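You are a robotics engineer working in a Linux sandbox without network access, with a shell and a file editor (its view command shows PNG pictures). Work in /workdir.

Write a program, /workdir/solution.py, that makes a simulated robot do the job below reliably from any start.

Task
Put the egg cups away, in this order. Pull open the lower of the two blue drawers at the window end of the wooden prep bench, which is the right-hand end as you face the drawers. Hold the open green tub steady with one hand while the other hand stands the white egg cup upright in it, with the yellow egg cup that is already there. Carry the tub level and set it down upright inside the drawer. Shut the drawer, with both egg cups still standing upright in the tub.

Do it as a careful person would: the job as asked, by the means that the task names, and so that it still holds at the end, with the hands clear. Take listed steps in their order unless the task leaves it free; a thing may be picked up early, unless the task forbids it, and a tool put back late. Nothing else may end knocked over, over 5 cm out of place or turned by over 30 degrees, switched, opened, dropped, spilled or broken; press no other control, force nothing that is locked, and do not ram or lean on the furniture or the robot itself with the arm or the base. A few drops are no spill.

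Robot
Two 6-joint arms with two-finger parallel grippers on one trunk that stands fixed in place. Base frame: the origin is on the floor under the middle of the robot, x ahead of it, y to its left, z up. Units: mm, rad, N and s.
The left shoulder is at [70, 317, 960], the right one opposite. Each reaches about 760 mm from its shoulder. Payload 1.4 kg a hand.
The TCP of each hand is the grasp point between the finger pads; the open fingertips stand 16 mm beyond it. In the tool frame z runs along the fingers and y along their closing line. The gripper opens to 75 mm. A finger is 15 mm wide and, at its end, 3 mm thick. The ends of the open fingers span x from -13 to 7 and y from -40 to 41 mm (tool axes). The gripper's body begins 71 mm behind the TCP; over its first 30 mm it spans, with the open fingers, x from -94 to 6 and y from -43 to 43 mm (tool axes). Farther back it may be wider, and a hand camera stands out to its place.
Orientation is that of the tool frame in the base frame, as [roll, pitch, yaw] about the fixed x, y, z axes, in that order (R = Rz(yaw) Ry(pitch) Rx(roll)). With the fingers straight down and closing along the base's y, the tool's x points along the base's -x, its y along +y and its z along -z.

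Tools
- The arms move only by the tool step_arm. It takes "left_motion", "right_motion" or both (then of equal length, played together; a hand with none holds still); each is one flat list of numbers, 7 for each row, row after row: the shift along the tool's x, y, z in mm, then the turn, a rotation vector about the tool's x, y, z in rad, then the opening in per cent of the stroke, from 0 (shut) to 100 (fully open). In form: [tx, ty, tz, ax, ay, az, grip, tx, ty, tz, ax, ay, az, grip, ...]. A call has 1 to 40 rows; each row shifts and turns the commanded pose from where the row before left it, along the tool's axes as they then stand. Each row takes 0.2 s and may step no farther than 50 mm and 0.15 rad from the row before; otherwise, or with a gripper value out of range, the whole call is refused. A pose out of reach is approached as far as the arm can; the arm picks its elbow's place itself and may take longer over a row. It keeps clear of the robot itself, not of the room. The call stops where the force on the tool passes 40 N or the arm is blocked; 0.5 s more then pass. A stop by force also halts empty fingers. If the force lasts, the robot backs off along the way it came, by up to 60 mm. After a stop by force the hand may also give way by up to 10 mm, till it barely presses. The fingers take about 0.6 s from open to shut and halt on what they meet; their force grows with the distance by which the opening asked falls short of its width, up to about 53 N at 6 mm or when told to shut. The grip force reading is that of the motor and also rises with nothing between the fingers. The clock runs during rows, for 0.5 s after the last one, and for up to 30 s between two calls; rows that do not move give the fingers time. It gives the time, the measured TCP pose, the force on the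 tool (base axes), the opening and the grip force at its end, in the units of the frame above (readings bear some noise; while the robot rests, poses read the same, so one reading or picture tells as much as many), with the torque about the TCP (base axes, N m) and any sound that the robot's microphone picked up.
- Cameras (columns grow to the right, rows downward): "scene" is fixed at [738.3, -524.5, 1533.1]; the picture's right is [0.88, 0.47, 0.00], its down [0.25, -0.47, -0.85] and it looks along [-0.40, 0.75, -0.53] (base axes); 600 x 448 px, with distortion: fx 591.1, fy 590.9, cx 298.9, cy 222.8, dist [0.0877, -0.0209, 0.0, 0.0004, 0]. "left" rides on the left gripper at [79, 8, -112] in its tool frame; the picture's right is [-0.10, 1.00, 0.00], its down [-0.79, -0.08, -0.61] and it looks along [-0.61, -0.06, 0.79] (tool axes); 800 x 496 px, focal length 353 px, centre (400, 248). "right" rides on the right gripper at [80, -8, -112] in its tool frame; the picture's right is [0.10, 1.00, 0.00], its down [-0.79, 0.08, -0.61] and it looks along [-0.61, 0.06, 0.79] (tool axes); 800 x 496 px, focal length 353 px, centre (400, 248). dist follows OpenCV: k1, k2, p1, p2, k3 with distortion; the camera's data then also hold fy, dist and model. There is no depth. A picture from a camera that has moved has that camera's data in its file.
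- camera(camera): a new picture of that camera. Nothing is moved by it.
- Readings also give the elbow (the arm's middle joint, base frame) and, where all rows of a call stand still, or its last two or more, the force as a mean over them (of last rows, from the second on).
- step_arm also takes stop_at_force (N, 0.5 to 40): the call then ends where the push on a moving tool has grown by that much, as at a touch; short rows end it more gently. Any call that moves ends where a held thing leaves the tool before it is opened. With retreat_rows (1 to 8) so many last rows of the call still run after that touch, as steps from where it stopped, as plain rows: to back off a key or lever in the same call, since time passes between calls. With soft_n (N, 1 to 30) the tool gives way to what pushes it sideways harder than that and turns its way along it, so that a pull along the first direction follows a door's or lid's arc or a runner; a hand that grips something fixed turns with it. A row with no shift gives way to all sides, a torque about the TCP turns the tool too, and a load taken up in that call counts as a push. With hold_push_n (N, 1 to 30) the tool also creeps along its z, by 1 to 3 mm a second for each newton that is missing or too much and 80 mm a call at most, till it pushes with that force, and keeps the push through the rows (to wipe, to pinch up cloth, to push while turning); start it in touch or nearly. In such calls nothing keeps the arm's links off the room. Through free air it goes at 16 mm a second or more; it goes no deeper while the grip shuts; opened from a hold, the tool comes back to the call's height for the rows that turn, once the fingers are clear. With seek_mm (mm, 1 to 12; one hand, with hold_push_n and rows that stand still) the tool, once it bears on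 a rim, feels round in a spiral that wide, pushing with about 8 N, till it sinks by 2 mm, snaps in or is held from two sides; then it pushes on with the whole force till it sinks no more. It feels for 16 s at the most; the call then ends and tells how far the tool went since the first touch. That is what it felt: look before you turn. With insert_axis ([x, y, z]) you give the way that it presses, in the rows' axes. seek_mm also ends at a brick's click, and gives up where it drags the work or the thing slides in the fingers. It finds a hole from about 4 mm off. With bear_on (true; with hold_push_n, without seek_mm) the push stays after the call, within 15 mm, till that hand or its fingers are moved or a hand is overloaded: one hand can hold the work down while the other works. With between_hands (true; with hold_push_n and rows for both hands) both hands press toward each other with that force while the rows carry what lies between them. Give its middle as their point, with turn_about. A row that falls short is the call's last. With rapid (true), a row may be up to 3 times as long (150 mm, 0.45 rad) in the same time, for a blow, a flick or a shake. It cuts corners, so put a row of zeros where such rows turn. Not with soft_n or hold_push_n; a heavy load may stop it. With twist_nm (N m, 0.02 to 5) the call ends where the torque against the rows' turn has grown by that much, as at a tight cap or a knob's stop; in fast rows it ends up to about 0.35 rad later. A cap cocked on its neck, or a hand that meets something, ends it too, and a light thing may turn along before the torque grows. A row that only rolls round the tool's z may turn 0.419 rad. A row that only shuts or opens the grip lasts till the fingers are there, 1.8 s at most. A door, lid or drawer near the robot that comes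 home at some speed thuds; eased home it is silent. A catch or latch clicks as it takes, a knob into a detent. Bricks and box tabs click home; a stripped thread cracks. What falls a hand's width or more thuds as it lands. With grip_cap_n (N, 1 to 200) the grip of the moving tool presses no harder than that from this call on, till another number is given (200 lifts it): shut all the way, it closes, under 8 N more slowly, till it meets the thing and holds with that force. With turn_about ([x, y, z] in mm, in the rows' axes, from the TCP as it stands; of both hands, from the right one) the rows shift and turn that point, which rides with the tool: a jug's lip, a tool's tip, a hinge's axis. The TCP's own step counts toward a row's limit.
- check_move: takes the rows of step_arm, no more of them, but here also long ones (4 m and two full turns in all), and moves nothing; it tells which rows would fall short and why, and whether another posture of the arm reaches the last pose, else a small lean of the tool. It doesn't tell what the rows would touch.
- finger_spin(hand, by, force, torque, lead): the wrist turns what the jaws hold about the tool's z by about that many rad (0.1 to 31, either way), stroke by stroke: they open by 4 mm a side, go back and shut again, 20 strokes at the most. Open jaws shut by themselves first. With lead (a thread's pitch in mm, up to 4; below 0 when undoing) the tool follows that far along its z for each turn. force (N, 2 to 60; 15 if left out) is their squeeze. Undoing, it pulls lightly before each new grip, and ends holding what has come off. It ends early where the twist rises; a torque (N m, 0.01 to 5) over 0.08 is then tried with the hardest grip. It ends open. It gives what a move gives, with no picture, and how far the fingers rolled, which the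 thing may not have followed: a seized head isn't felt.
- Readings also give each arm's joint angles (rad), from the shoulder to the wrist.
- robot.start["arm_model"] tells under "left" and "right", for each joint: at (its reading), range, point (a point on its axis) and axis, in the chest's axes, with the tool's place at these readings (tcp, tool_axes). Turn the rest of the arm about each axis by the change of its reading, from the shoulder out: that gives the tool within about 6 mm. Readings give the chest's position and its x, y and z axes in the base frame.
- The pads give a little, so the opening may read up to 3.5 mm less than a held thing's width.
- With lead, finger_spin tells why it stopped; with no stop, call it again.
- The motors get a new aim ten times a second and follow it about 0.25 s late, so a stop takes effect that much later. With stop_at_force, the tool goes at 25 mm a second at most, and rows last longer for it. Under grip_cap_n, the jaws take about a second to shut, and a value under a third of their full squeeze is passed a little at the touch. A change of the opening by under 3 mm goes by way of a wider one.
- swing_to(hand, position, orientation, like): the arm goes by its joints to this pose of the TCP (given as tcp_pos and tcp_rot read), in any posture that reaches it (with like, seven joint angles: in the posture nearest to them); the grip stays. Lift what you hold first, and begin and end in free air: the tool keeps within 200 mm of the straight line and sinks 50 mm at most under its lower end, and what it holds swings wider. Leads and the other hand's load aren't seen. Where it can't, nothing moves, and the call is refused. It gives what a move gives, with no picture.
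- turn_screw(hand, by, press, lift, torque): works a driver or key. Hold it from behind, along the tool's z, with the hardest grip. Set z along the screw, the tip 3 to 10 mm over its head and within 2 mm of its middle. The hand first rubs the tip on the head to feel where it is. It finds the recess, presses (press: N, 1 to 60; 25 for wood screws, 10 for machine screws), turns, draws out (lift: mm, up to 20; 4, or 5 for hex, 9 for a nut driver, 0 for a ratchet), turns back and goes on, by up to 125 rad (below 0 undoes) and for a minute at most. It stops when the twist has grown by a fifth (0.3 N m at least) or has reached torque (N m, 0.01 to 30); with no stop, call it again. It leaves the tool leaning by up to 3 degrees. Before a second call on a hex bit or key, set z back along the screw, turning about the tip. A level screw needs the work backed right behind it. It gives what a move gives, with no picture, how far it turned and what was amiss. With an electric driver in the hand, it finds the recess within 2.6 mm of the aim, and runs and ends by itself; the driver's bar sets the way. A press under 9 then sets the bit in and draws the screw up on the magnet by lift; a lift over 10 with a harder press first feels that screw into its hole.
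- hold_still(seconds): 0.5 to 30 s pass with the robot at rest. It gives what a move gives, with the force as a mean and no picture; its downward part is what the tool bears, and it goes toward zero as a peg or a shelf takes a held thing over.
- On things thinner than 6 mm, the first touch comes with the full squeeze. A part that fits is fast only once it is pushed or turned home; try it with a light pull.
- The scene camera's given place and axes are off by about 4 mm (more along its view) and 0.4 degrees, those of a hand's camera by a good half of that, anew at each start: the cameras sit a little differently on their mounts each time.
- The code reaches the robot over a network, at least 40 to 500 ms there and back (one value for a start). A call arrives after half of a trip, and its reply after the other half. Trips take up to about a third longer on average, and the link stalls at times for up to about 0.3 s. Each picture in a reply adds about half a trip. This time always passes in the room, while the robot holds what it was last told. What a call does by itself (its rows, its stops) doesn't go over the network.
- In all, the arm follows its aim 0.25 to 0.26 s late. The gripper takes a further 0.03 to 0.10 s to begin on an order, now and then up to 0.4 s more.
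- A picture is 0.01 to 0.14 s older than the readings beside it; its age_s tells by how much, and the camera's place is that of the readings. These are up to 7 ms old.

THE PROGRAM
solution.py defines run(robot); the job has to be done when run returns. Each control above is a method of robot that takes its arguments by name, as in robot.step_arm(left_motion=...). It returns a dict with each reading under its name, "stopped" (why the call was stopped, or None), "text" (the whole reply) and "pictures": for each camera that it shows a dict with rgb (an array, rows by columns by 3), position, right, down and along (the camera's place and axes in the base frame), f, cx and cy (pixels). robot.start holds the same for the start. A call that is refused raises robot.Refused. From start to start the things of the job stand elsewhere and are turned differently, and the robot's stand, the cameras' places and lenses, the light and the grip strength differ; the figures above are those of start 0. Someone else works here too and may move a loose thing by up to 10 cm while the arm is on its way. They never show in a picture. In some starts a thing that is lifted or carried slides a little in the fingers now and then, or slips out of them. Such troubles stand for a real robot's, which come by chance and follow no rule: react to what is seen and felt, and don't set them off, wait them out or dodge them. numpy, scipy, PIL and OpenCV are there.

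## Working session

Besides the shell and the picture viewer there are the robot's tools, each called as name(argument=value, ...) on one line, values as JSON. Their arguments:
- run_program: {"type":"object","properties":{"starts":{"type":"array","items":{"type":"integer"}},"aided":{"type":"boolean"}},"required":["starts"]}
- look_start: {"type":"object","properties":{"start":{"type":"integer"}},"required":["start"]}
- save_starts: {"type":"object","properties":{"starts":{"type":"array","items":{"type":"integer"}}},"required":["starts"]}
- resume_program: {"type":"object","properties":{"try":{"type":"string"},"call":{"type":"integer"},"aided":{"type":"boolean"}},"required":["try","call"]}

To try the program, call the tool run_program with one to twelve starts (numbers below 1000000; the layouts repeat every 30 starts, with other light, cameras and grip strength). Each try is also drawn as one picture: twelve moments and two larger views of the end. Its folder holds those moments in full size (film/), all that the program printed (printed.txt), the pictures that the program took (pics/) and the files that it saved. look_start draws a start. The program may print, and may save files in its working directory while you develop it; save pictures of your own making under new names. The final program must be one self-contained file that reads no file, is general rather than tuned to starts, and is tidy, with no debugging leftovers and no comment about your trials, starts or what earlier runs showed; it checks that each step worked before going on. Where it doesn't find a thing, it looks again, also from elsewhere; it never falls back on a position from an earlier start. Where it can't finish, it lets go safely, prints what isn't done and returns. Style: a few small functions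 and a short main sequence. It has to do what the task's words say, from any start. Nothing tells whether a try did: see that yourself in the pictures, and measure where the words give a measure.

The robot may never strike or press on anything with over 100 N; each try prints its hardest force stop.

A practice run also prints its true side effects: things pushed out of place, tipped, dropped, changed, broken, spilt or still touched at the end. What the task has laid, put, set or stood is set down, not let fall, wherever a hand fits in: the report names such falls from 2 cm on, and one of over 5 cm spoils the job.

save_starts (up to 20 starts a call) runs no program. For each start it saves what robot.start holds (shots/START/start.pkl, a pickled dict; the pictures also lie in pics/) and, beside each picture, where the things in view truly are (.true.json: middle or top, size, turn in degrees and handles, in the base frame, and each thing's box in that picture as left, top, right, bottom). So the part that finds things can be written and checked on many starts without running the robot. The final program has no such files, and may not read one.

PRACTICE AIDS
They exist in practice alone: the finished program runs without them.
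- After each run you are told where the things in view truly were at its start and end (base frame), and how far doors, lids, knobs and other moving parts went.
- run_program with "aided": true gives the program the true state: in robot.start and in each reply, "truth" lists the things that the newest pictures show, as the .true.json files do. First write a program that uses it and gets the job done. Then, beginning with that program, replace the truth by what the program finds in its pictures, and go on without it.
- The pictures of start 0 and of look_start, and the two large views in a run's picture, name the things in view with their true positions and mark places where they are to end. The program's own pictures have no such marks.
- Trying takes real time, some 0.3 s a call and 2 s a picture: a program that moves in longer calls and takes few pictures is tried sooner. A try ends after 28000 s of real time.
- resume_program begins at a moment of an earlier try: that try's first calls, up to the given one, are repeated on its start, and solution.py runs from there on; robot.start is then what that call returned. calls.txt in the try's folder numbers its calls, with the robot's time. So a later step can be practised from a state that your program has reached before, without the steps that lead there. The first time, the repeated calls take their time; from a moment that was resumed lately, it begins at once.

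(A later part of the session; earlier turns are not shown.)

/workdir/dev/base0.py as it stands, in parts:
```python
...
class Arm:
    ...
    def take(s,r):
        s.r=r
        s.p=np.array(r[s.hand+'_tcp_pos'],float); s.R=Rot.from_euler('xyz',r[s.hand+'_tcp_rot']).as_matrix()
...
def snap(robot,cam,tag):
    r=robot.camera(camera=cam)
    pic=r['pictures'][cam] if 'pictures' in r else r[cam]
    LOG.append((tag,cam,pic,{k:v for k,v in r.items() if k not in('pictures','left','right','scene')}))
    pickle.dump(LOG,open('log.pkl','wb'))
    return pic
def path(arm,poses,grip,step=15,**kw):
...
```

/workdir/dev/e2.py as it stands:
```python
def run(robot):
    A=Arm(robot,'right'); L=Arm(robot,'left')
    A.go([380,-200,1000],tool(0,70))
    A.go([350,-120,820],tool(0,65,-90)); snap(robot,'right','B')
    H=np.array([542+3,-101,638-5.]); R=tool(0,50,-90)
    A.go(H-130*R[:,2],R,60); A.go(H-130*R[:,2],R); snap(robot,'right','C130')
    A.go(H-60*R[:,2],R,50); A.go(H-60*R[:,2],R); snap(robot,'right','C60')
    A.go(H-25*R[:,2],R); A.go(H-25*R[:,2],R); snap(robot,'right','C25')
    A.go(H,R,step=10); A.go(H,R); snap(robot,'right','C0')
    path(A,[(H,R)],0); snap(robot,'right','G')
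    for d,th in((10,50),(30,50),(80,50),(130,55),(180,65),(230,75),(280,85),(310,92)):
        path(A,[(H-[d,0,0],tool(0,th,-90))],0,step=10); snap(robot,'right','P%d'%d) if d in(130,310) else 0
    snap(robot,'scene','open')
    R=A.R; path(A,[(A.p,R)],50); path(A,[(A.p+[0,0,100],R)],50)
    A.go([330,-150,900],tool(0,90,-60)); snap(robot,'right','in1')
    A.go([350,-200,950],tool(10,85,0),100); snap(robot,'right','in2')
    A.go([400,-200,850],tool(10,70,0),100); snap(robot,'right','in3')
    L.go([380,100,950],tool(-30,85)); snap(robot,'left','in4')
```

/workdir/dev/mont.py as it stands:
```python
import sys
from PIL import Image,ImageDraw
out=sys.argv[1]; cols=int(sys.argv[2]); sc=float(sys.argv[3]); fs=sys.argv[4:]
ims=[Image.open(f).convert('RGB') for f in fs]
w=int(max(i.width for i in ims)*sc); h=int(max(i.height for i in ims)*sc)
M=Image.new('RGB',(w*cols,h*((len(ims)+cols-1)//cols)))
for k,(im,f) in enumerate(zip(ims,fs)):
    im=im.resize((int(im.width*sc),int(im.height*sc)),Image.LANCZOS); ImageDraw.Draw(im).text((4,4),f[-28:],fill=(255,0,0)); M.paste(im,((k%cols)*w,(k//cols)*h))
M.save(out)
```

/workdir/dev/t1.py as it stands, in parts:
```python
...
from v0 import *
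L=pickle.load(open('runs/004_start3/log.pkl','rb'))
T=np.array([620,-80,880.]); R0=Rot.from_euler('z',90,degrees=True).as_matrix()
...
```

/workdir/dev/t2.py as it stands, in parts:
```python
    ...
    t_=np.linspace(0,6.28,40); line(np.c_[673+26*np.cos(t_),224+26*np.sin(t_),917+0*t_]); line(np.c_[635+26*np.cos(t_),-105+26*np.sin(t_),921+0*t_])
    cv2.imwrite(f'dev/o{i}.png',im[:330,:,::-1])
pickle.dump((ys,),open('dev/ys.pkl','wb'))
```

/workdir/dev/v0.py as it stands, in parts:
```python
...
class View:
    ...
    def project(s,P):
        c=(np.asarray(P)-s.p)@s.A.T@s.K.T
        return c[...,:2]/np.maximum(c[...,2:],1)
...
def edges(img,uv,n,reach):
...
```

run_program(starts=[3], aided=true)

```text
start 3: the program crashed; ended at 25 s after 25 calls; force stops 0; side effects: table drawer8 is still touched; picture: runs/006_start3/film.png
truly, at the start (base frame, mm): fourth lower bench drawer from the left middle [762.0, -101.0, 619.0], slid to 0.0 (shut 0.0, open 405.0); egg cup middle [673.0, 224.0, 898.0], turned 132.0 degrees; laundry pod tub middle [620.0, -80.0, 907.0], turned 90.0 degrees; pod tub top [620.0, -80.0, 884.0], turned 90.0 degrees; egg cup middle [635.0, -105.0, 902.0], turned 90.0 degrees; third upper bench drawer from the left middle [763.0, 333.0, 754.0], slid to 0.0 (shut 0.0, open 405.0); fourth upper bench drawer from the left middle [763.0, -101.0, 754.0], slid to 0.0 (shut 0.0, open 405.0)
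truly, at the end (base frame, mm): fourth lower bench drawer from the left middle [516.0, -101.0, 619.0], slid to 245.6 (shut 0.0, open 405.0); egg cup middle [673.0, 224.0, 898.0], turned 132.0 degrees; laundry pod tub middle [620.0, -80.0, 907.0], turned 90.0 degrees; pod tub top [620.0, -80.0, 884.0], turned 90.0 degrees; fourth lower bench drawer from the left top [572.0, -101.0, 598.0], turned -90.0 degrees; third upper bench drawer from the left middle [763.0, 333.0, 754.0], slid to 0.0 (shut 0.0, open 405.0); egg cup middle [635.0, -105.0, 902.0], turned 90.0 degrees
truly, parts that move: fourth lower bench drawer from the left slides from 0 (shut) to 405 (open) mm: 0 at the start, 0 to 245.6 on the way, 245.6 at the end; third upper bench drawer from the left slides from 0 (shut) to 405 (open) mm: 0 at the start, 0 to 0 on the way, 0 at the end; fourth upper bench drawer from the left slides from 0 (shut) to 405 (open) mm: 0 at the start, 0 to 0 on the way, 0 at the end
6] F [-4.1, -2.2, 4.3] w 38.0 None
 right t 9.9 err [0.8 0.  0. ] [-0.2 -0.2 -0.3] F [-3.2, -2.4, 3.6] w 38.0 None
 right t 10.9 err [-1.   0.6  0.6] [ 0.3 -0.2  0.1] F [-4.0, -3.3, 5.7] w 38.0 None
 right t 11.7 err [1.8 0.9 0.6] [ 0.2 -0.1  0.3] F [-4.8, -1.4, 4.4] w 38.0 None
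 right t 13.0 err [ 0.8  0.8 -0.1] [ 0.1 -0.   0.1] F [-3.2, -2.6, 3.9] w 38.0 None
 right t 13.9 err [1.  0.3 0.1] [-0.1  0.1  0.1] F [-0.3, -0.5, 2.5] w 38.0 None
path right t 14.8 err [ 0.2  0.5 -0.8] [0.1 0.3 0.1] F [-0.2, -0.2, 1.8] T [-0.11, 0.34, -0.1] w 11.5 51.5 None [] [0.1]
path right t 15.7 err [ 8.6  3.  -0.4] [ 0.7 -1.   0.6] F [7.1, 3.4, 0.1] T [-0.4, 0.09, -0.08] w 11.6 52.0 None [] [0.5]
path right t 16.6 err [14.7  3.5 -0.6] [ 1.4 -2.1  1.2] F [8.7, 1.7, 0.2] T [-0.08, 0.1, 0.3] w 11.6 51.9 None [] [14.3]
path right t 18.2 err [ 9.6  3.5 -0.7] [ 1.  -1.3  1. ] F [6.2, 0.4, -0.2] T [-0.04, 0.12, 0.33] w 11.6 52.0 None [] [68.6]
path right t 19.8 err [10.5  3.3 -0.5] [ 0.7 -2.1  0.7] F [4.0, 0.9, 0.7] T [-0.03, -0.03, 0.23] w 11.5 51.7 None [] [116.6]
path right t 21.5 err [16.5  3.2  0.7] [ 0.3 -3.6  0.4] F [4.8, 0.2, -0.5] T [0.01, -0.12, 0.16] w 11.6 52.2 None [] [158.6]
path right t 23.0 err [21.9  2.6  1.6] [-0.1 -4.9  0.2] F [5.3, 0.9, 0.0] T [-0.04, -0.19, 0.13] w 11.7 52.0 None [] [201.0]
Traceback (most recent call last):
  File "solution.py", line 52, in run
    path(A,[(H-[d,0,0],tool(0,th,-90))],0,step=10); snap(robot,'right','P%d'%d) if d in(130,310) else 0
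    ~~~~^^^^^^^^^^^^^^^^^^^^^^^^^^^^^^^^^^^^^^^^^^
  File "solution.py", line 38, in path
    print('path',h,'t',r['clock'],'err',np.round(arm.p-p,1),np.round(np.degrees(Rot.from_matrix(arm.R@R.T).as_rotvec()),1),'F',r[h+'_wrist_force'],'T',r[h+'_wrist_torque'],'w',r[h+'_gripper_width'],r[h+'_grasp_force'],r['stopped'],[l for l in r['text'].split('\n') if 'sound' in l.lower() or 'short' in l],[t['now'] for t in r.get('truth',[]) if 'fourth lower' in t['name']])
                                                                                                                                                                                                                                                                                                                   ~^^^^^^^
KeyError: 'now'
```

```bash
cd /workdir; sed -i "s/\[t\['now'\] for t in r.get('truth',\[\]) if 'fourth lower' in t\['name'\]\]/[t['now'] for t in r.get('truth',[]) if 'fourth lower' in t['name'] and 'now' in t]/" dev/base0.py
python3 - <<'E'
s=open('dev/e2.py').read()
s=s.replace("0,step=10); snap","0,step=10,grip_cap_n=20); snap").replace("snap(robot,'scene','open')","snap(robot,'scene','open'); print([t for t in A.r['truth'] if 'fourth lower' in t['name']])")
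s=s.replace("R=A.R; path(A","A.take(A.r); R=A.R; path(A")
open('dev/e2.py','w').write(s)
E
cat dev/base0.py dev/e2.py > solution.py
```

```text
(no output)
```

run_program(starts=[3], aided=true)

```text
start 3: the program ran to its end; ended at 38 s after 38 calls; force stops 0; side effects: none; picture: runs/007_start3/film.png
truly, at the start (base frame, mm): fourth lower bench drawer from the left middle [762.0, -101.0, 619.0], slid to 0.0 (shut 0.0, open 405.0); egg cup middle [673.0, 224.0, 898.0], turned 132.0 degrees; laundry pod tub middle [620.0, -80.0, 907.0], turned 90.0 degrees; pod tub top [620.0, -80.0, 884.0], turned 90.0 degrees; egg cup middle [635.0, -105.0, 902.0], turned 90.0 degrees; third upper bench drawer from the left middle [763.0, 333.0, 754.0], slid to 0.0 (shut 0.0, open 405.0); fourth upper bench drawer from the left middle [763.0, -101.0, 754.0], slid to 0.0 (shut 0.0, open 405.0)
truly, at the end (base frame, mm): fourth lower bench drawer from the left middle [491.0, -101.0, 619.0], slid to 270.9 (shut 0.0, open 405.0); egg cup middle [673.0, 224.0, 898.0], turned 132.0 degrees; laundry pod tub middle [620.0, -80.0, 907.0], turned 90.0 degrees; pod tub top [620.0, -80.0, 884.0], turned 90.0 degrees; fourth lower bench drawer from the left top [547.0, -101.0, 598.0], turned -90.0 degrees; egg cup middle [635.0, -105.0, 902.0], turned 90.0 degrees; fourth upper bench drawer from the left middle [763.0, -101.0, 754.0], slid to 0.0 (shut 0.0, open 405.0)
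truly, parts that move: fourth lower bench drawer from the left slides from 0 (shut) to 405 (open) mm: 0 at the start, 0 to 270.9 on the way, 270.9 at the end; third upper bench drawer from the left slides from 0 (shut) to 405 (open) mm: 0 at the start, 0 to 0 on the way, 0 at the end; fourth upper bench drawer from the left slides from 0 (shut) to 405 (open) mm: 0 at the start, 0 to 0 on the way, 0 at the end
[-1.1 -4.   0.1] [-0.4 -0.2 -0.8] F [-4.3, -2.2, 4.8] w 38.0 None
 right t 9.9 err [2.8 1.4 1. ] [ 0.1 -0.3 -0.1] F [-3.1, -2.4, 3.1] w 38.0 None
 right t 11.0 err [-2.  -0.4 -0.8] [0.1 0.4 0.3] F [-4.5, -2.5, 5.3] w 38.0 None
 right t 11.8 err [0.5 1.2 0. ] [ 0.3 -0.   0.3] F [-3.1, -0.8, 3.4] w 38.0 None
 right t 13.1 err [2.2 1.1 1.2] [ 0.1 -0.6 -0.1] F [-3.2, -2.6, 3.9] w 38.0 None
 right t 13.9 err [-0.3 -0.5 -0.8] [-0.4  0.1 -0.1] F [-2.6, -1.7, 3.1] w 38.0 None
path right t 14.8 err [ 0.1 -0.4 -0.5] [-0.3  0.  -0.1] F [-1.3, -0.4, 1.5] T [0.04, -0.22, 0.04] w 11.6 51.5 None [] [0.0]
path right t 16.2 err [ 8.8  1.9 -0.4] [ 0.6 -1.5  0.5] F [5.6, 2.9, 0.1] T [-0.26, -0.06, -0.03] w 11.8 21.4 None [] [0.3]
path right t 17.2 err [14.5  2.8 -0.3] [ 1.5 -2.1  1.3] F [7.8, 1.4, 0.1] T [-0.04, 0.07, 0.25] w 11.9 21.6 None [] [14.0]
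path right t 18.8 err [10.   2.7 -0.2] [ 1.  -1.1  1. ] F [5.2, 1.4, 0.0] T [-0.15, 0.09, 0.13] w 11.8 21.4 None [] [67.8]
path right t 20.3 err [11.7  2.8  0.3] [ 0.8 -1.8  0.6] F [5.2, 1.2, 0.9] T [0.01, 0.05, 0.2] w 11.9 21.7 None [] [114.8]
path right t 22.0 err [15.4  2.4  1.3] [ 0.5 -3.1  0.5] F [3.5, -2.2, -0.7] T [0.06, -0.08, 0.22] w 11.8 21.6 None [] [159.1]
path right t 23.6 err [22.8  1.7  3.2] [ 0.  -4.4  0.3] F [4.6, -1.0, -0.2] T [-0.07, -0.19, 0.13] w 11.8 21.4 None [] [199.6]
path right t 25.2 err [27.3  1.2  5.2] [-0.5 -5.9  0.1] F [4.1, 0.4, 0.4] T [-0.01, -0.17, 0.09] w 11.8 20.9 None [] [243.9]
path right t 26.3 err [32.6  0.8  6.2] [-1.2 -7.4  0.1] F [5.1, -1.4, 4.5] T [0.02, -0.4, 0.11] w 11.8 21.4 None [] [268.0]
[{'name': 'fourth lower bench drawer from the left', 'centre': [494.0, -101.0, 619.0], 'handles': [[274.0, -101.0, 638.0]], 'moves': 'slides', 'axis': [-1.0, 0.0, 0.0], 'now': 268.0, 'shut_open': [0.0, 405.0]}, {'name': 'fourth lower bench drawer from the left', 'top': [550.0, -101.0, 598.0], 'size': [374.0, 416.0], 'yaw': -90.0}]
path right t 27.5 err [-12.6   1.2  -2.2] [1.2 3.4 0.3] F [2.9, -1.7, 2.6] T [0.01, -0.09, -0.04] w 38.0 1.9 None [] [268.2]
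path right t 29.5 err [-22.1  -7.1 -11.4] [0.1 8.1 0.1] F [-0.4, 1.1, -3.2] T [0.02, -0.11, -0.02] w 38.0 0.1 None [] [270.9]
 right t 31.4 err [  0.7  -9.  -21.7] [0.4 8.4 0.5] F [2.8, 2.4, -0.6] w 38.0 None
 right t 33.7 err [-1.5  1.5 -3.4] [0.5 0.5 0.1] F [1.5, 0.2, -2.1] w 74.8 None
 right t 35.4 err [3.8 1.5 9.5] [ 0.6 -1.  -0.5] F [2.2, 0.3, 0.3] w 74.8 None
 left t 37.7 err [-1.   1.3  0.8] [-0.1 -0.3  0. ] F [-7.1, 5.4, -3.2] w 74.8 None
```

```bash
cd /workdir; ls runs/007_start3/pics/*.png | tr '\n' ' '; cat > dev/logm.py <<'E'
import sys,pickle
from PIL import Image,ImageDraw
run,cols,sc=sys.argv[1],int(sys.argv[2]),float(sys.argv[3]); tags=sys.argv[4:]
L=pickle.load(open(run+'/log.pkl','rb')); L=[x for x in L if not tags or x[0] in tags]
w,h=int(800*sc),int(496*sc); M=Image.new('RGB',(w*cols,h*((len(L)+cols-1)//cols)))
for k,x in enumerate(L):
    im=Image.fromarray(x[2]['rgb']); im=im.resize((int(im.width*sc),int(im.height*sc)),Image.LANCZOS); ImageDraw.Draw(im).text((4,4),x[0],fill=(255,0,0)); M.paste(im,((k%cols)*w,(k//cols)*h))
M.save('dev/m.png')
E
python3 dev/logm.py runs/007_start3 3 .7 B C130 C60 C0 P310 open in1 in2 in4
```

```text
runs/007_start3/pics/000_left.png runs/007_start3/pics/000_right.png runs/007_start3/pics/000_scene.png runs/007_start3/pics/004_right.png runs/007_start3/pics/007_right.png runs/007_start3/pics/010_right.png runs/007_start3/pics/014_right.png runs/007_start3/pics/017_right.png runs/007_start3/pics/019_right.png runs/007_start3/pics/025_right.png runs/007_start3/pics/031_right.png runs/007_start3/pics/032_scene.png runs/007_start3/pics/036_right.png runs/007_start3/pics/039_right.png runs/007_start3/pics/041_right.png runs/007_start3/pics/043_left.png 
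```

View /workdir/dev/m.png

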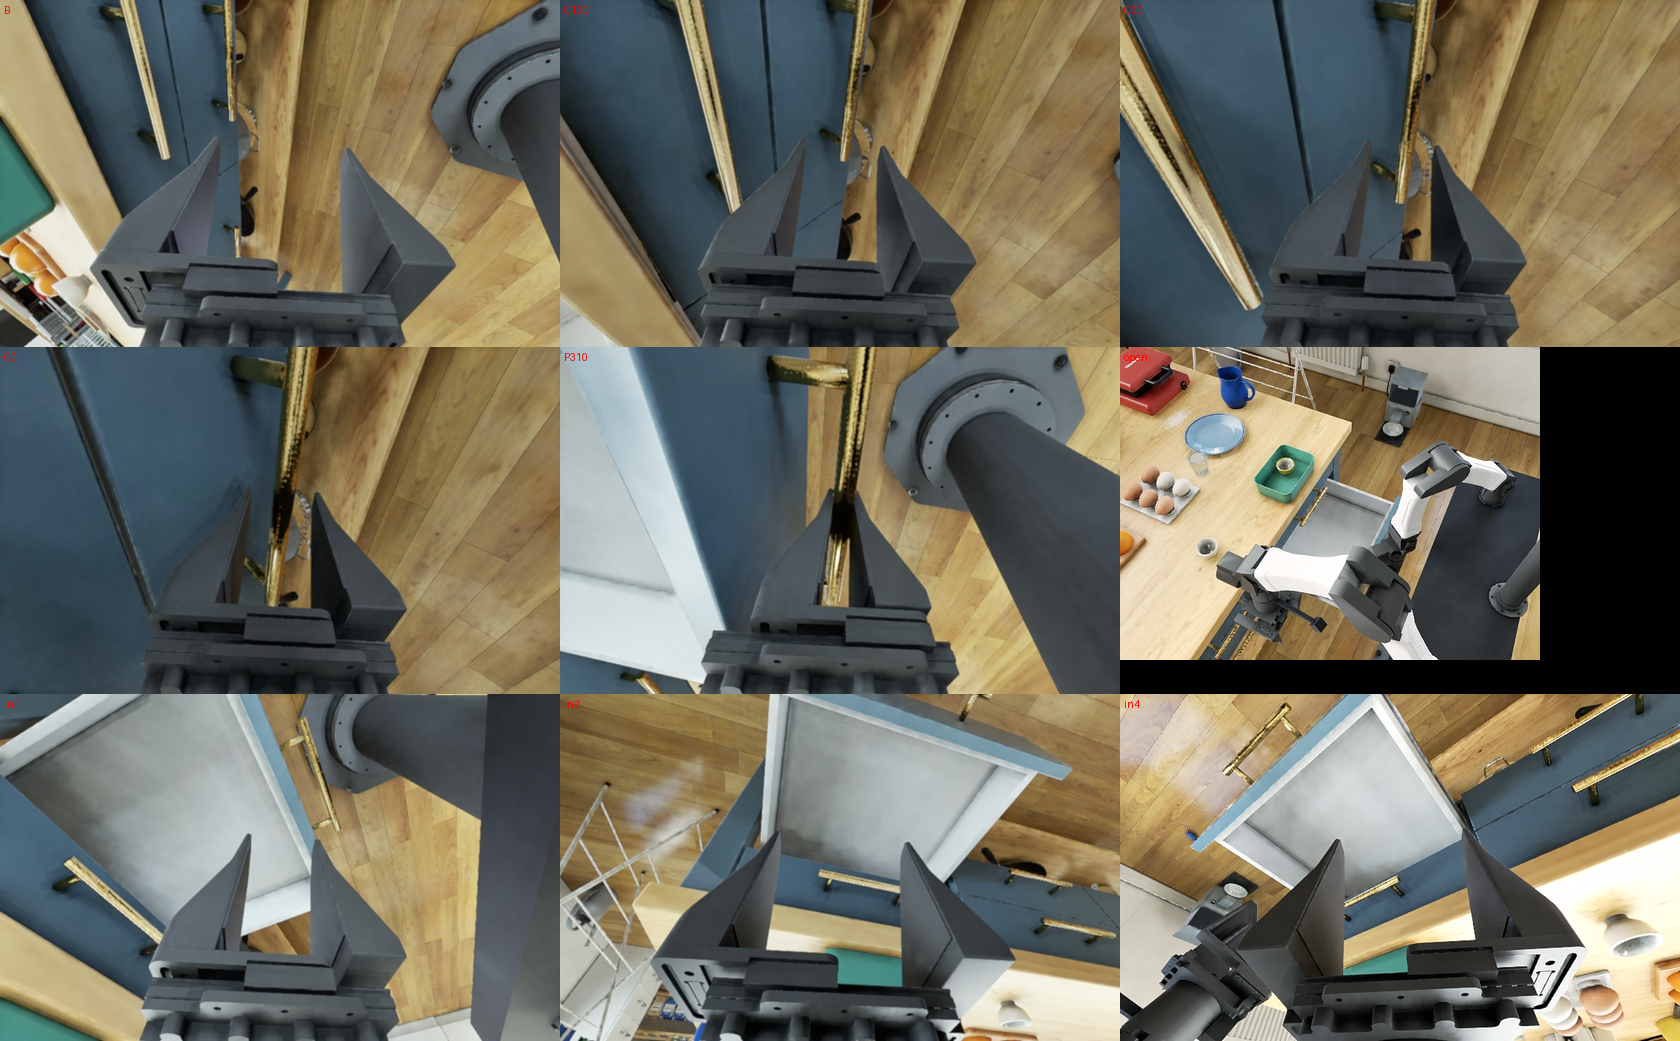

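```bash
cd /workdir; cat > dev/t4.py <<'E'
import sys; sys.path.insert(0,'dev')
from v0 import *
L={x[0]:View(x[2]) for x in pickle.load(open('runs/007_start3/log.pkl','rb'))}
L.update({x[0]:View(x[2]) for x in pickle.load(open('runs/004_start3/log.pkl','rb'))})
O=np.array([542,-101,0.]); C=np.array([0,0,700.])
def blue(v):
    f=cv2.GaussianBlur(v.rgb,(0,0),.6).astype(np.float32); return np.clip((f[...,2]-f[...,0])/(f[...,2]+f[...,0]+20),-.1,.2)
def seg(a,b,out,n=16):
    a,b=np.array(a,float),np.array(b,float); P=a+np.linspace(.05,.95,n)[:,None]*(b-a); return np.stack([P,np.tile((b-a)/np.linalg.norm(b-a),(n,1)),np.tile(out,(n,1))],1)
def rod(a,b,r,eye,n):
    a,b=np.array(a,float),np.array(b,float); s=np.cross(b-a,eye-a); s/=np.linalg.norm(s)
    return np.vstack([seg(a+k*r*s,b+k*r*s,k*s,n) for k in(1,-1)])
names='half r post rp zb ue ze vleg'.split()
def model(sh,eye,d):
    half,r,post,rp,zb,ue,ze,vleg=sh; E=[]
    for v0,z,u in((0,638,-d),(0,772,0),(434,638,0),(434,772,0)):
        if u: continue
        E.append(rod((u,v0-half,z),(u,v0+half,z),r,eye,20))
        for k in(1,-1):
            E.append(rod((u+10,v0+k*post,z),(u+30,v0+k*post,z),rp,eye,4))
            s=np.cross([0,1,0],eye-[u,v0,z]); s/=np.linalg.norm(s); c=np.array([u,v0+k*half,z])
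            t=np.cross(s,[0,1,0]); t*=np.sign(t@(eye-c))*np.sign(k*(c-eye)[1]); c=c+t*r*.9
            E.append(seg(c-2*s,c+2*s,[0,k,0],3))
    E.append(seg((35,220 if d else -200,zb),(35,600,zb),[0,0,1],40)); E.append(seg((ue,-250,ze),(ue,600,ze),[0,0,-1],40))
    return np.vstack(E)
tags=[('B',0),('C130',0),('C60',0),('r3',0),('r1',0),('l1',0),('in2',271),('in4',271),('in3',271)]
sh=np.array([88,6,64,5,588,0,840,-280.]); ys=np.array([[3,0,-5,.015,.035,.015] if t not in('l1','in4') else [5,-5,-6,0,0,0] for t,_ in tags],float)
ys[4,:3]=[-8,7,-4]
def W(P,y): return (P-C)@Rot.from_rotvec(y[3:]).as_matrix().T+C+O+y[:3]
for reach in(12,8,6,4,3,2,2):
    obs=[]
    for (t,d),y in zip(tags,ys):
        v=L[t]; eye=v.p-O-y[:3]; E=model(sh,eye,d); uv=v.project(W(E[:,0],y)); tt=v.project(W(E[:,0]+E[:,1],y))-uv; oo=v.project(W(E[:,0]+E[:,2],y))-uv
        n=np.c_[tt[:,1],-tt[:,0]]; n/=np.linalg.norm(n,axis=1,keepdims=True)+1e-9; n*=np.sign((n*oo).sum(1))[:,None]
        q,g=edges(blue(v),uv,n,reach); obs.append((q,n,g>.1,eye))
    def res(x):
        o=[(x[:8]-sh)*.01]
        for i,(t,d) in enumerate(tags):
            y=x[8+6*i:14+6*i]; q,n,ok,eye=obs[i]
            o+=[((L[t].project(W(model(x[:8],eye,d)[:,0],y))-q)*n).sum(1)[ok],y[:3]/30,y[3:]/.1]
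        return np.concatenate(o)
    x=least_squares(res,np.r_[sh,ys.ravel()],loss='cauchy',f_scale=max(.6,reach/4),x_scale='jac',max_nfev=15).x; sh=x[:8]; ys=x[8:].reshape(-1,6)
    print(dict(zip(names,sh.round(1).tolist())),np.median(abs(res(x))).round(2))
for i,((t,d),y) in enumerate(zip(tags,ys)):
    v=L[t]; im=v.rgb.copy(); print(t,y[:3].round(1),np.degrees(y[3:]).round(1),obs[i][2].sum())
    for p in v.project(W(model(sh,obs[i][3],d)[:,0],y)): cv2.circle(im,np.int32(np.clip(p,-9,900)),1,(255,0,0),-1)
    def line(P,c=(255,0,0),cl=False): cv2.polylines(im,[np.int32(v.project(W(np.array(P,float),y))*16)],cl,c,1,cv2.LINE_AA,4)
    if d:
        line([[35-d,-215,700],[35-d,215,700],[54-d,215,700],[54-d,-215,700]],(255,255,0),True)
        line([[35,-187,598],[68-d,-187,598],[68-d,187,598],[35,187,598]],(0,160,0)); line([[35,-187,680],[68-d,-187,680],[68-d,187,680],[35,187,680]],(0,0,255))
    else: line([[35,-215,702],[35,400,702]],(255,255,0))
    line([[35,-275,840],[35,-275,400]],(255,0,255)); line([[35,-218,840],[35,-218,400]],(255,0,255))
    cv2.imwrite(f'dev/o{i}.png',im[:400,:,::-1])
pickle.dump((tags,ys),open('dev/ys.pkl','wb'))
E
python3 dev/t4.py && python3 dev/mont.py dev/m.png 2 1 dev/o[1367].png
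```

```text
{'half': 85.9, 'r': 6.1, 'post': 63.8, 'rp': 4.7, 'zb': 587.4, 'ue': 4.4, 'ze': 840.7, 'vleg': -280.0} 1.77
{'half': 83.5, 'r': 6.7, 'post': 64.1, 'rp': 4.1, 'zb': 585.5, 'ue': 9.4, 'ze': 839.2, 'vleg': -280.0} 0.36
{'half': 84.2, 'r': 6.3, 'post': 64.2, 'rp': 4.3, 'zb': 587.2, 'ue': 9.0, 'ze': 839.6, 'vleg': -280.0} 0.37
{'half': 84.2, 'r': 6.3, 'post': 64.1, 'rp': 4.3, 'zb': 591.3, 'ue': 7.9, 'ze': 840.5, 'vleg': -280.0} 0.31
{'half': 84.1, 'r': 6.4, 'post': 64.1, 'rp': 4.3, 'zb': 592.3, 'ue': 7.8, 'ze': 840.6, 'vleg': -280.0} 0.3
{'half': 84.1, 'r': 6.4, 'post': 64.1, 'rp': 4.3, 'zb': 592.5, 'ue': 7.7, 'ze': 840.7, 'vleg': -280.0} 0.27
{'half': 84.1, 'r': 6.4, 'post': 64.2, 'rp': 4.3, 'zb': 593.1, 'ue': 7.7, 'ze': 840.7, 'vleg': -280.0} 0.27
B [ -4.6   1.3 -13.2] [0.3 0.  1.1] 115
C130 [  2.9  -1.1 -12.1] [1.2 4.2 3.1] 81
C60 [ 3.6  0.3 -8.7] [-0.2  4.3  2.4] 66
r3 [ -2.1   3.9 -13.7] [0.3 0.3 0.4] 94
r1 [-13.    6.9   0.1] [1.1 2.5 0.8] 115
l1 [ 0.5 -1.9 -5. ] [0.4 0.8 0. ] 137
in2 [-11.4   3.7  -2.9] [ 1.   1.  -0.2] 164
in4 [-0.2 -1.2 -5.1] [-0.   0.6 -0.2] 138
in3 [-3.1  3.3 -7.3] [1.  1.4 0.8] 98
```

View /workdir/dev/m.png

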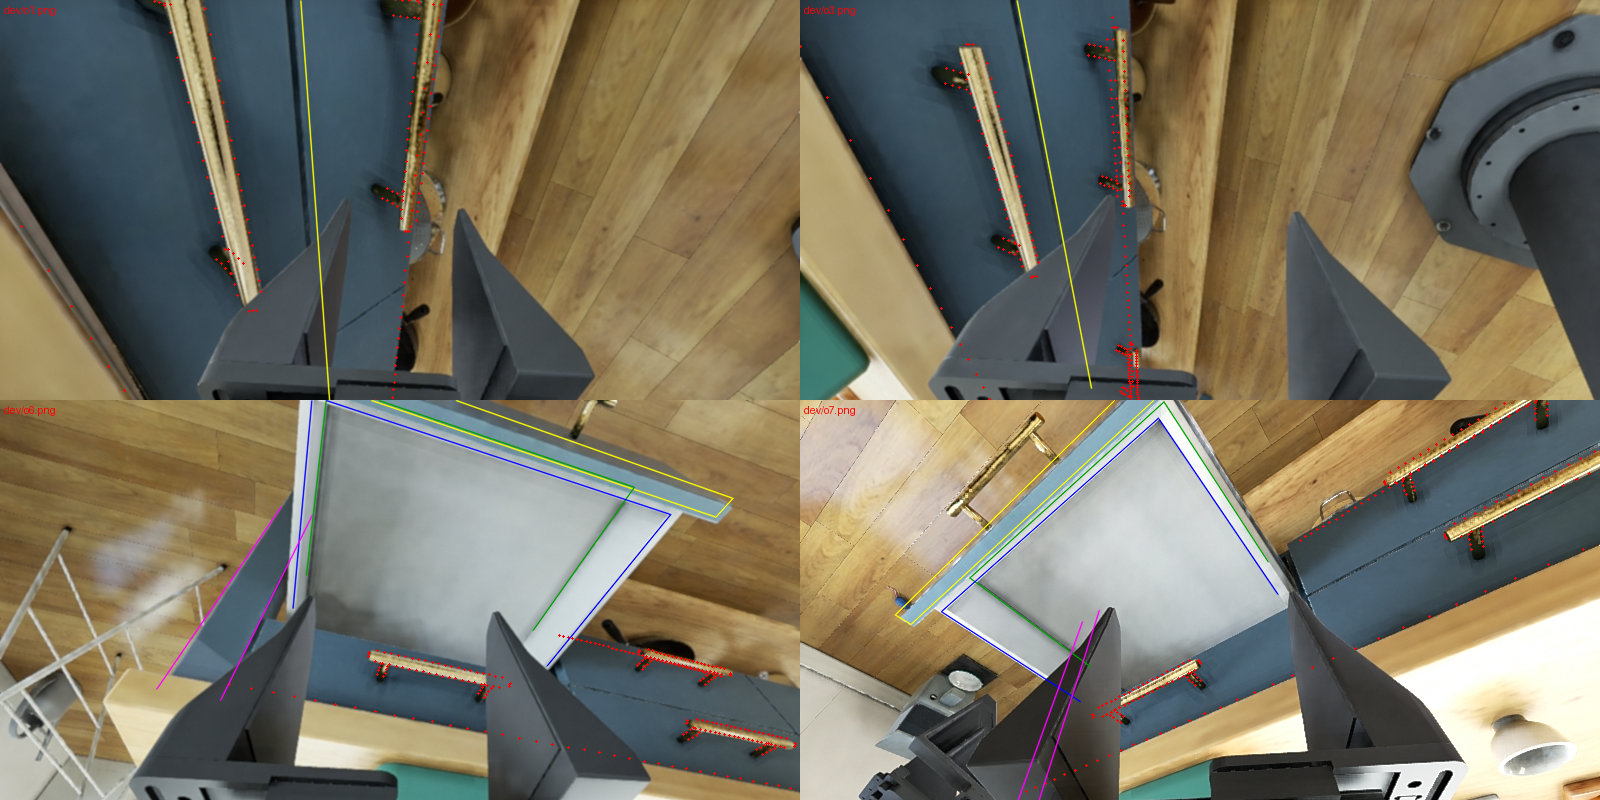

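```bash
cd /workdir; sed -i 's/sh=np.array(\[88,6,64,5,588,0,840,-280.\])/sh=np.array([84,6,64,5,573,8,840,42.])/; s/seg((35,220 if d else -200,zb),(35,600,zb)/seg((42,220 if d else -200,zb),(42,600,zb)/; s/for reach in(12,8,6,4,3,2,2)/for reach in(7,6,4,3,2,2)/' dev/t4.py
sed -i 's/\[35-d,/[42-d,/g; s/\[54-d,/[60-d,/g; s/,700\]/,703]/g; s/\[35,/[42,/g; s/,702\]/,705]/g; s/68-d/72-d/g; s/u+30,v0/u+36,v0/' dev/t4.py
sed -i 's/^ys\[4,:3\]=.*/ys[4,:3]=[-8,7,-4]; ys[6,:3]=[-8,4,-4]; ys[7,:3]=[0,-1,-5]; ys[5,:3]=[0,-2,-5]; ys[[0,3],:3]=[-2,0,-5]/' dev/t4.py
python3 dev/t4.py | tail -10 && python3 dev/mont.py dev/m.png 2 1 dev/o[1367].png
```

```text
{'half': 84.1, 'r': 6.3, 'post': 64.2, 'rp': 4.2, 'zb': 578.9, 'ue': 6.5, 'ze': 841.9, 'vleg': 42.0} 0.29
B [ -2.9   1.4 -13.8] [ 0.3 -0.8  1.3] 110
C130 [  2.4  -0.4 -11.6] [0.9 3.5 2. ] 86
C60 [ 3.2  0.9 -8.6] [-0.2  3.7  1.3] 73
r3 [ -0.5   3.9 -14. ] [ 0.1 -0.5  0.5] 91
r1 [-13.6   6.9   0.2] [1.1 2.9 0.8] 120
l1 [ 0. -2. -5.] [0.4 1.3 0. ] 140
in2 [-10.8   4.   -3.8] [ 1.1  1.1 -0.1] 161
in4 [-0.  -1.3 -4.8] [-0.   0.3 -0.2] 144
in3 [-1.2  3.8 -8.4] [1.1 0.9 1.1] 98
```

View /workdir/dev/m.png

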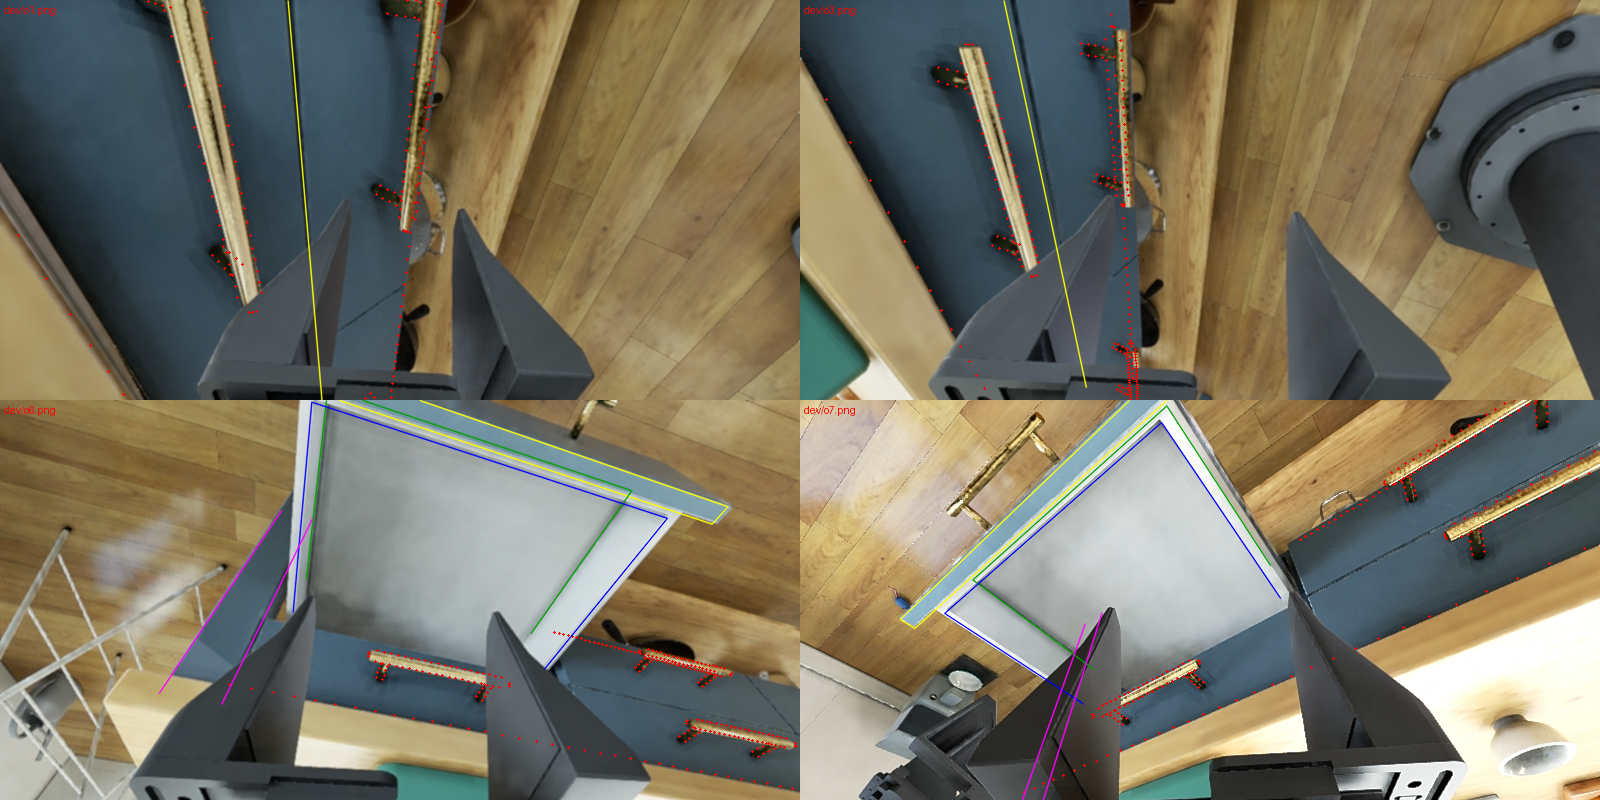

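```bash
cd /workdir; mkdir -p src; cat > src/a_core.py <<'E'
"""Put the egg cups away: open the drawer, fill the tub, stow the tub, shut the drawer.

Units are mm and degrees, poses are 4 x 4 matrices. The bench's frame lies on the floor under the
handle of the shut drawer, the tub's and a cup's under their middles; x points away from the robot.
"""
import itertools

import cv2
import numpy as np
from numpy.linalg import inv, norm
from scipy.ndimage import map_coordinates
from scipy.optimize import least_squares
from scipy.spatial.transform import Rotation

BENCH_TOP, SLAB_UNDERSIDE, SLAB_FRONT, BENCH_END = 880, 841, 6, -299
FACE_X, LEG_Y, DRAWER_PITCH = 40, -275, 434
LOWER_BAR, UPPER_BAR, BAR_HALF, BAR_RADIUS, POST_Y = 638, 772, 84, 6, 64
PANEL_BACK, PANEL_BOTTOM, PANEL_TOP, PANEL_HALF = 58, 571, 703, 215
BOX_FRONT, BOX_SIDE, BOX_FLOOR, BOX_TOP = 70, 194, 598, 680
TUB_HALF, TUB_CORNER, TUB_HEIGHT, TUB_FLOOR = np.array([58.0, 83.0]), 17.5, 55, 4
CUP_RADIUS, CUP_HEIGHT = 26.3, 37
PLINTH = np.array([[-100, -430, 790], [150, 430, 852]])
SIDE = {"left": 1, "right": -1}
STROKE = 75.0


class Trouble(Exception):
    """A step of the job cannot be finished."""


# ---------------------------------------------------------------- poses

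def shift(x=0.0, y=0.0, z=0.0):
    pose = np.eye(4)
    pose[:3, 3] = x, y, z
    return pose


def spin(vector):
    pose = np.eye(4)
    pose[:3, :3] = Rotation.from_rotvec(vector, degrees=True).as_matrix()
    return pose


def spin_between(start, end):
    """The rotation vector from one pose to another, in the axes of the first."""
    return Rotation.from_matrix(start[:3, :3].T @ end[:3, :3]).as_rotvec(degrees=True)


def apply(pose, points):
    return np.asarray(points, float) @ pose[:3, :3].T + pose[:3, 3]


def upright(point, heading):
    return shift(*point) @ spin([0, 0, heading])


def heading_of(pose):
    return np.degrees(np.arctan2(pose[1, 0], pose[0, 0]))


def lean_of(pose):
    return np.degrees(np.arccos(np.clip(pose[2, 2], -1, 1)))


def tool(point, heading, pitch, roll=0.0):
    """A hand at the point, whose fingers point along the heading and slope down by the pitch."""
    return upright(point, heading) @ spin([0, pitch + 90, 0]) @ spin([0, 0, roll])


def blend(start, end, part):
    pose = start @ spin(part * spin_between(start, end))
    pose[:3, 3] += part * (end - start)[:3, 3]
    return pose


# ---------------------------------------------------------------- arms

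def shoulder(hand):
    return np.array([60.0, 300.0 * SIDE[hand], 960.0])


def bearing(hand, point):
    x, y = (np.asarray(point) - shoulder(hand))[:2]
    return np.degrees(np.arctan2(y, x))


def slack(hand, pose):
    """About how many mm the arm has to spare at the pose: in reach, in its joints, to the plinth."""
    wrist = apply(pose, [-44, 0, -166.3])
    plane = spin([0, 0, bearing(hand, wrist)])[:3, :3]
    across, _, along = (plane.T @ pose[:3, :3]).T
    slope = np.arctan2(along[0], along[2]) % (2 * np.pi)
    knuckle = wrist - 74 * plane @ [np.sin(slope), 0, np.cos(slope)]
    out, _, up = plane.T @ (knuckle - shoulder(hand)) - [20, 0, 0]
    span = np.hypot(out, up)
    bend = np.arccos(np.clip((span ** 2 - 264 ** 2 - 252 ** 2) / (2 * 264 * 252), -1, 1))
    lift = np.arctan2(out, up) - np.arctan2(252 * np.sin(bend), 264 + 252 * np.cos(bend))
    roll = np.arccos(np.clip(across @ [np.cos(slope), 0, -np.sin(slope)], -1, 1))
    spare = min(2.0 - lift, 2.75 - bend, 1.5 - abs(slope - lift - bend - 0.24),
                1.3 - abs(np.arcsin(np.clip(along[1], -1, 1))), 2.0 - roll)
    hull = np.vstack([apply(pose, [[-44, 0, -z] for z in (90, 130, 166)]), (wrist + knuckle) / 2, knuckle])
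    gaps = norm(hull - np.clip(hull, *PLINTH), axis=1) - [68, 68, 68, 64, 54]
    return min(516 - span, 200 * spare, gaps.min())


class Arm:
    """One arm. Its poses are the readings, corrected by what its camera has shown of known things."""

    def __init__(self, robot, hand):
        self.robot, self.hand = robot, hand
        self.offset, self.tilt = np.eye(4), np.eye(4)
        self.opening = STROKE
        self.take(robot.start)
        self.command = self.reading

    def take(self, reply):
        self.reading = shift(*reply[self.hand + "_tcp_pos"])
        self.reading[:3, :3] = Rotation.from_euler("xyz", reply[self.hand + "_tcp_rot"]).as_matrix()
        self.width = reply[self.hand + "_gripper_width"]

    @property
    def pose(self):
        return self.offset @ self.reading @ self.tilt

    @property
    def aim(self):
        return self.offset @ self.command @ self.tilt

    def calibrate(self, seen, true):
        """Correct the arm's poses, given a thing's pose as its camera saw it and as it truly is."""
        pose = true @ inv(seen) @ self.pose
        self.offset = shift(*(pose - self.reading)[:3, 3])
        self.tilt = spin(spin_between(self.reading, pose))

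    def look(self):
        picture = self.robot.camera(camera=self.hand)["pictures"][self.hand]
        return View(picture, self.pose @ inv(self.reading))

    def move(self, aims, speed=150, rest=1, **options):
        """Lead the command through the aims, starting and ending gently. Tells whether it got there."""
        knots = [self.command] + [inv(self.offset) @ aim @ inv(self.tilt) for aim in aims]
        lengths = [max(norm((b - a)[:3, 3]), 4.5 * norm(spin_between(a, b)), 1e-6) for a, b in zip(knots, knots[1:])]
        marks = np.cumsum([0] + lengths)
        count = int(np.ceil(marks[-1] / (0.2 * speed)))
        steps = np.array([1 / 3, 2 / 3] + [1] * (count - 1) + [2 / 3, 1 / 3] if count > 1 else [1])
        places = np.interp(np.cumsum(steps) / steps.sum() * marks[-1], marks, range(len(knots)))
        path = [blend(knots[int(p)], knots[min(int(p) + 1, len(aims))], p % 1) for p in places] + [knots[-1]] * rest
        for first in range(0, len(path), 40):
            rows = []
            for pose in path[first:first + 40]:
                rows += [*(inv(self.command) @ pose)[:3, 3], *np.radians(spin_between(self.command, pose)),
                         100 * self.opening / STROKE]
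                self.command = pose
            reply = self.robot.step_arm(**{self.hand + "_motion": [float(x) for x in rows]}, **options)
            self.take(reply)
            if reply["stopped"] or "short" in reply["text"]:
                self.command = self.reading
                return False
        return True

    def go(self, *goals, speed=150, within=4.0):
        """Move freely through the goals, then make up for what the soft joints miss of the last."""
        for _ in range(4):
            sag, droop = shift(*(self.aim - self.pose)[:3, 3]), spin(spin_between(self.pose, self.aim))
            if not self.move([sag @ goal @ droop for goal in goals], speed):
                return False
            goals = goals[-1:]
            if max(norm((goals[0] - self.pose)[:3, 3]), 2.5 * norm(spin_between(self.pose, goals[0]))) < within:
                break
        return norm((goals[0] - self.pose)[:3, 3]) < 2 * within + 2

    def grip(self, opening, force=200):
        """Set the jaws' opening; 0 squeezes with the force. Tells the width at which they halt."""
        self.opening = opening
        self.move([self.aim], rest=3, grip_cap_n=force)
        return self.width


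class View:
    """A picture without distortion, and the geometry of its camera."""

    def __init__(self, picture, correction=np.eye(4)):
        self.lens = np.array([[picture["f"], 0, picture["cx"]],
                              [0, picture.get("fy", picture["f"]), picture["cy"]], [0, 0, 1.0]])
        rgb = np.ascontiguousarray(picture["rgb"])
        if picture.get("dist") is not None:
            rgb = cv2.undistort(rgb, self.lens, np.array(picture["dist"], float))
        self.log = np.log(cv2.GaussianBlur(rgb.astype(np.float32), (0, 0), 0.6) + 15)
        self.eye = apply(correction, picture["position"])
        self.axes = np.array([picture["right"], picture["down"], picture["along"]]) @ correction[:3, :3].T

    def project(self, points):
        rays = (points - self.eye) @ (self.lens @ self.axes).T
        return rays[..., :2] / np.maximum(rays[..., 2:], 1)

    def spot(self, pixel, height):
        """Where the ray through the pixel meets the level plane at the height."""
        ray = inv(self.lens @ self.axes) @ [*pixel, 1]
        return self.eye + ray * (height - self.eye[2]) / min(ray[2], -1e-3)
E
cat > dev/hook.py <<'E'

# ---- development wrapper
import pickle as _pk
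_LOG=[]; _run=run
class _Spy:
    def __init__(s,r): s.r=r; s.start=r.start; s.Refused=r.Refused; s.last=r.start; s.truth=r.start.get('truth'); s.n=0
    def __getattr__(s,name):
        f=getattr(s.r,name)
        def g(**kw):
            import sys
            fr=sys._getframe(1); st=[]
            while fr and fr.f_code.co_name!='run': st.append(fr.f_code.co_name); fr=fr.f_back
            r=f(**kw); s.truth=r.get('truth',s.truth)
            if name=='camera':
                arm=sys._getframe(1).f_locals.get('self')
                corr=arm.pose@inv(arm.reading) if isinstance(arm,Arm) else np.eye(4)
                _LOG.append(('%d:%s'%(len(_LOG),'<'.join(st[1:3])),kw['camera'],r['pictures'][kw['camera']],dict(truth=s.truth,corr=corr,last={k:v for k,v in s.last.items() if k not in('pictures','left','right','scene','truth')})))
                print('  [pic %d %s]'%(len(_LOG)-1,kw['camera']))
            elif name!='check_move':
                s.last=r; s.n+=1; h='left' if 'left_motion' in kw else 'right'
                arm=sys._getframe(1).f_locals.get('self'); lag=''
                if isinstance(arm,Arm): lag=str(np.round(np.array(r[h+'_tcp_pos'])-arm.command[:3,3],1))
                extra=[l for l in r['text'].split('\n') if not l.startswith(('left_','right_','clock','chest','left joints','right joints'))]
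                print('  #%d %.1f %s %s'%(s.n,r['clock'],h[0],'<'.join(st[1:4])),r[h+'_tcp_pos'],'lag',lag,'w',r[h+'_gripper_width'],r['stopped'] or '',*extra)
            return r
        return g
def run(robot):
    try: _run(_Spy(robot))
    finally:
        for x in _LOG:
            x[2]['rgb']=cv2.imencode('.png',x[2]['rgb'])[1]
        _pk.dump(_LOG,open('log.pkl','wb'))
E
cat > dev/e3.py <<'E'
def steepest(hand,f,hi=62,lo=30):
    for p in range(hi,lo,-2):
        if all(slack(hand,x)>6 for x in f(p)): return p
    return lo
def run(robot):
    L,R=Arm(robot,'left'),Arm(robot,'right')
    for a in (L,R):
        a.go(shift(z=110)@a.pose,tool([290,320*SIDE[a.hand],1040],7-8*SIDE[a.hand],70),within=15)
    robot.camera(camera='scene'); L.look(); R.look()
    T=robot.truth+robot.start['truth']
    d=[t for t in T if t['name'].startswith('fourth lower')][0]
    bench=upright(d['handles'][0][:2]+[0],np.degrees(np.arctan2(-d['axis'][1],-d['axis'][0])))
    tub=upright([t for t in T if t['name']=='laundry pod tub'][0]['centre'][:2]+[880],heading_of(bench))
    cup=np.array([t for t in T if t['name']=='egg cup' and t['centre'][2]<900][0]['centre'][:2]+[909.])
    A=L if heading_of(bench)>20 else R
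    home=A.pose; roll=-90 if A is R else 90
    g=bench@tool([0,0,638],0,42,roll)
    print([round(slack(A.hand,g@shift(z=-k))) for k in(150,100,40,0)])
    mid=bench@tool([-170,0,900],0,65,roll*.7)
    A.opening=40
    A.go(mid,g@shift(z=-120)); A.look(); A.go(g@shift(z=-45)); A.look()
    A.go(g@shift(z=-120),mid,home,within=15)
    s=SIDE[A.hand]
    f=lambda p:[tub@tool([0,83*s,z],0,p) for z in(40,90)]
    p=steepest(A.hand,f); g=f(p)[0]; print('tub pitch',p); A.opening=28
    A.go(shift(z=110)@g@shift(z=-50)); A.look(); A.go(shift(z=50)@g); A.look()
    A.go(shift(z=110)@g@shift(z=-50),home,within=15)
    f=lambda p:[tool(cup+[0,0,z],bearing('left',cup),p) for z in(0,60)]
    p=steepest('left',f,60,36); g=f(p)[0]; print('cup pitch',p); L.opening=75
    L.go(shift(z=90)@g@shift(z=-70)); L.look(); L.go(shift(z=45)@g@shift(z=-20)); L.look()
E
cat src/a_core.py dev/e3.py dev/hook.py > solution.py
python3 - <<'E'
exec(open('src/a_core.py').read())
for hand,b in(('right',upright([492,-51,0],0)),('right',upright([592,-51,0],0)),('right',upright([542,-151,0],0)),('left',upright([419,347,0],45)),('left',upright([525,312,0],45)),('left',upright([455,383,0],45))):
  for roll in(90,-90):
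    g=b@tool([0,0,638],0,42,roll)
    print(hand,b[:2,3],roll,[round(slack(hand,g@shift(z=-k))) for k in(150,120,40,0)],round(slack(hand,b@tool([-170,0,900],0,65,roll*.7))),[next((p for p in range(42,102,2) if slack(hand,b@tool([-d,0,638],0,p,roll))>0),None) for d in range(0,430,35)])
E
```

```text
right [492. -51.] 90 [-36, -26, -6, 2] 33 [42, None, None, None, None, None, None, None, None, None, None, None, None]
right [492. -51.] -90 [36, 53, 104, 126] 137 [42, 42, 42, 42, 42, 56, 68, 80, 94, None, None, None, None]
right [592. -51.] 90 [-1, 5, 16, 21] 70 [42, 42, 42, 42, None, None, None, None, None, None, None, None, None]
right [592. -51.] -90 [128, 142, 86, 56] 101 [42, 42, 42, 42, 42, 42, 42, 42, 58, 70, 82, 94, None]
right [ 542. -151.] 90 [30, 35, 44, 47] 107 [42, 42, 42, 42, 42, 44, 72, 88, 100, None, None, None, None]
right [ 542. -151.] -90 [76, 89, 141, 145] 177 [42, 42, 42, 42, 42, 42, 52, 64, 76, 88, 100, None, None]
left [419. 347.] 90 [66, 77, 106, 122] 130 [42, 42, 42, 42, 42, 42, 42, 60, 74, 86, 98, None, None]
left [419. 347.] -90 [-145, -116, -59, -39] -59 [None, None, None, None, None, None, None, None, None, None, None, None, None]
left [525. 312.] 90 [101, 104, 115, 121] 118 [42, 42, 42, 42, 42, 42, 42, 42, 42, 42, 42, 56, 70]
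left [525. 312.] -90 [-127, -110, -72, -57] -49 [None, None, None, None, None, None, None, None, None, None, None, None, None]
left [455. 383.] 90 [96, 107, 129, 137] 146 [42, 42, 42, 42, 42, 42, 42, 42, 52, 68, 80, 94, None]
left [455. 383.] -90 [-85, -65, -28, -15] -11 [None, None, None, None, None, None, None, None, None, None, None, None, None]
```

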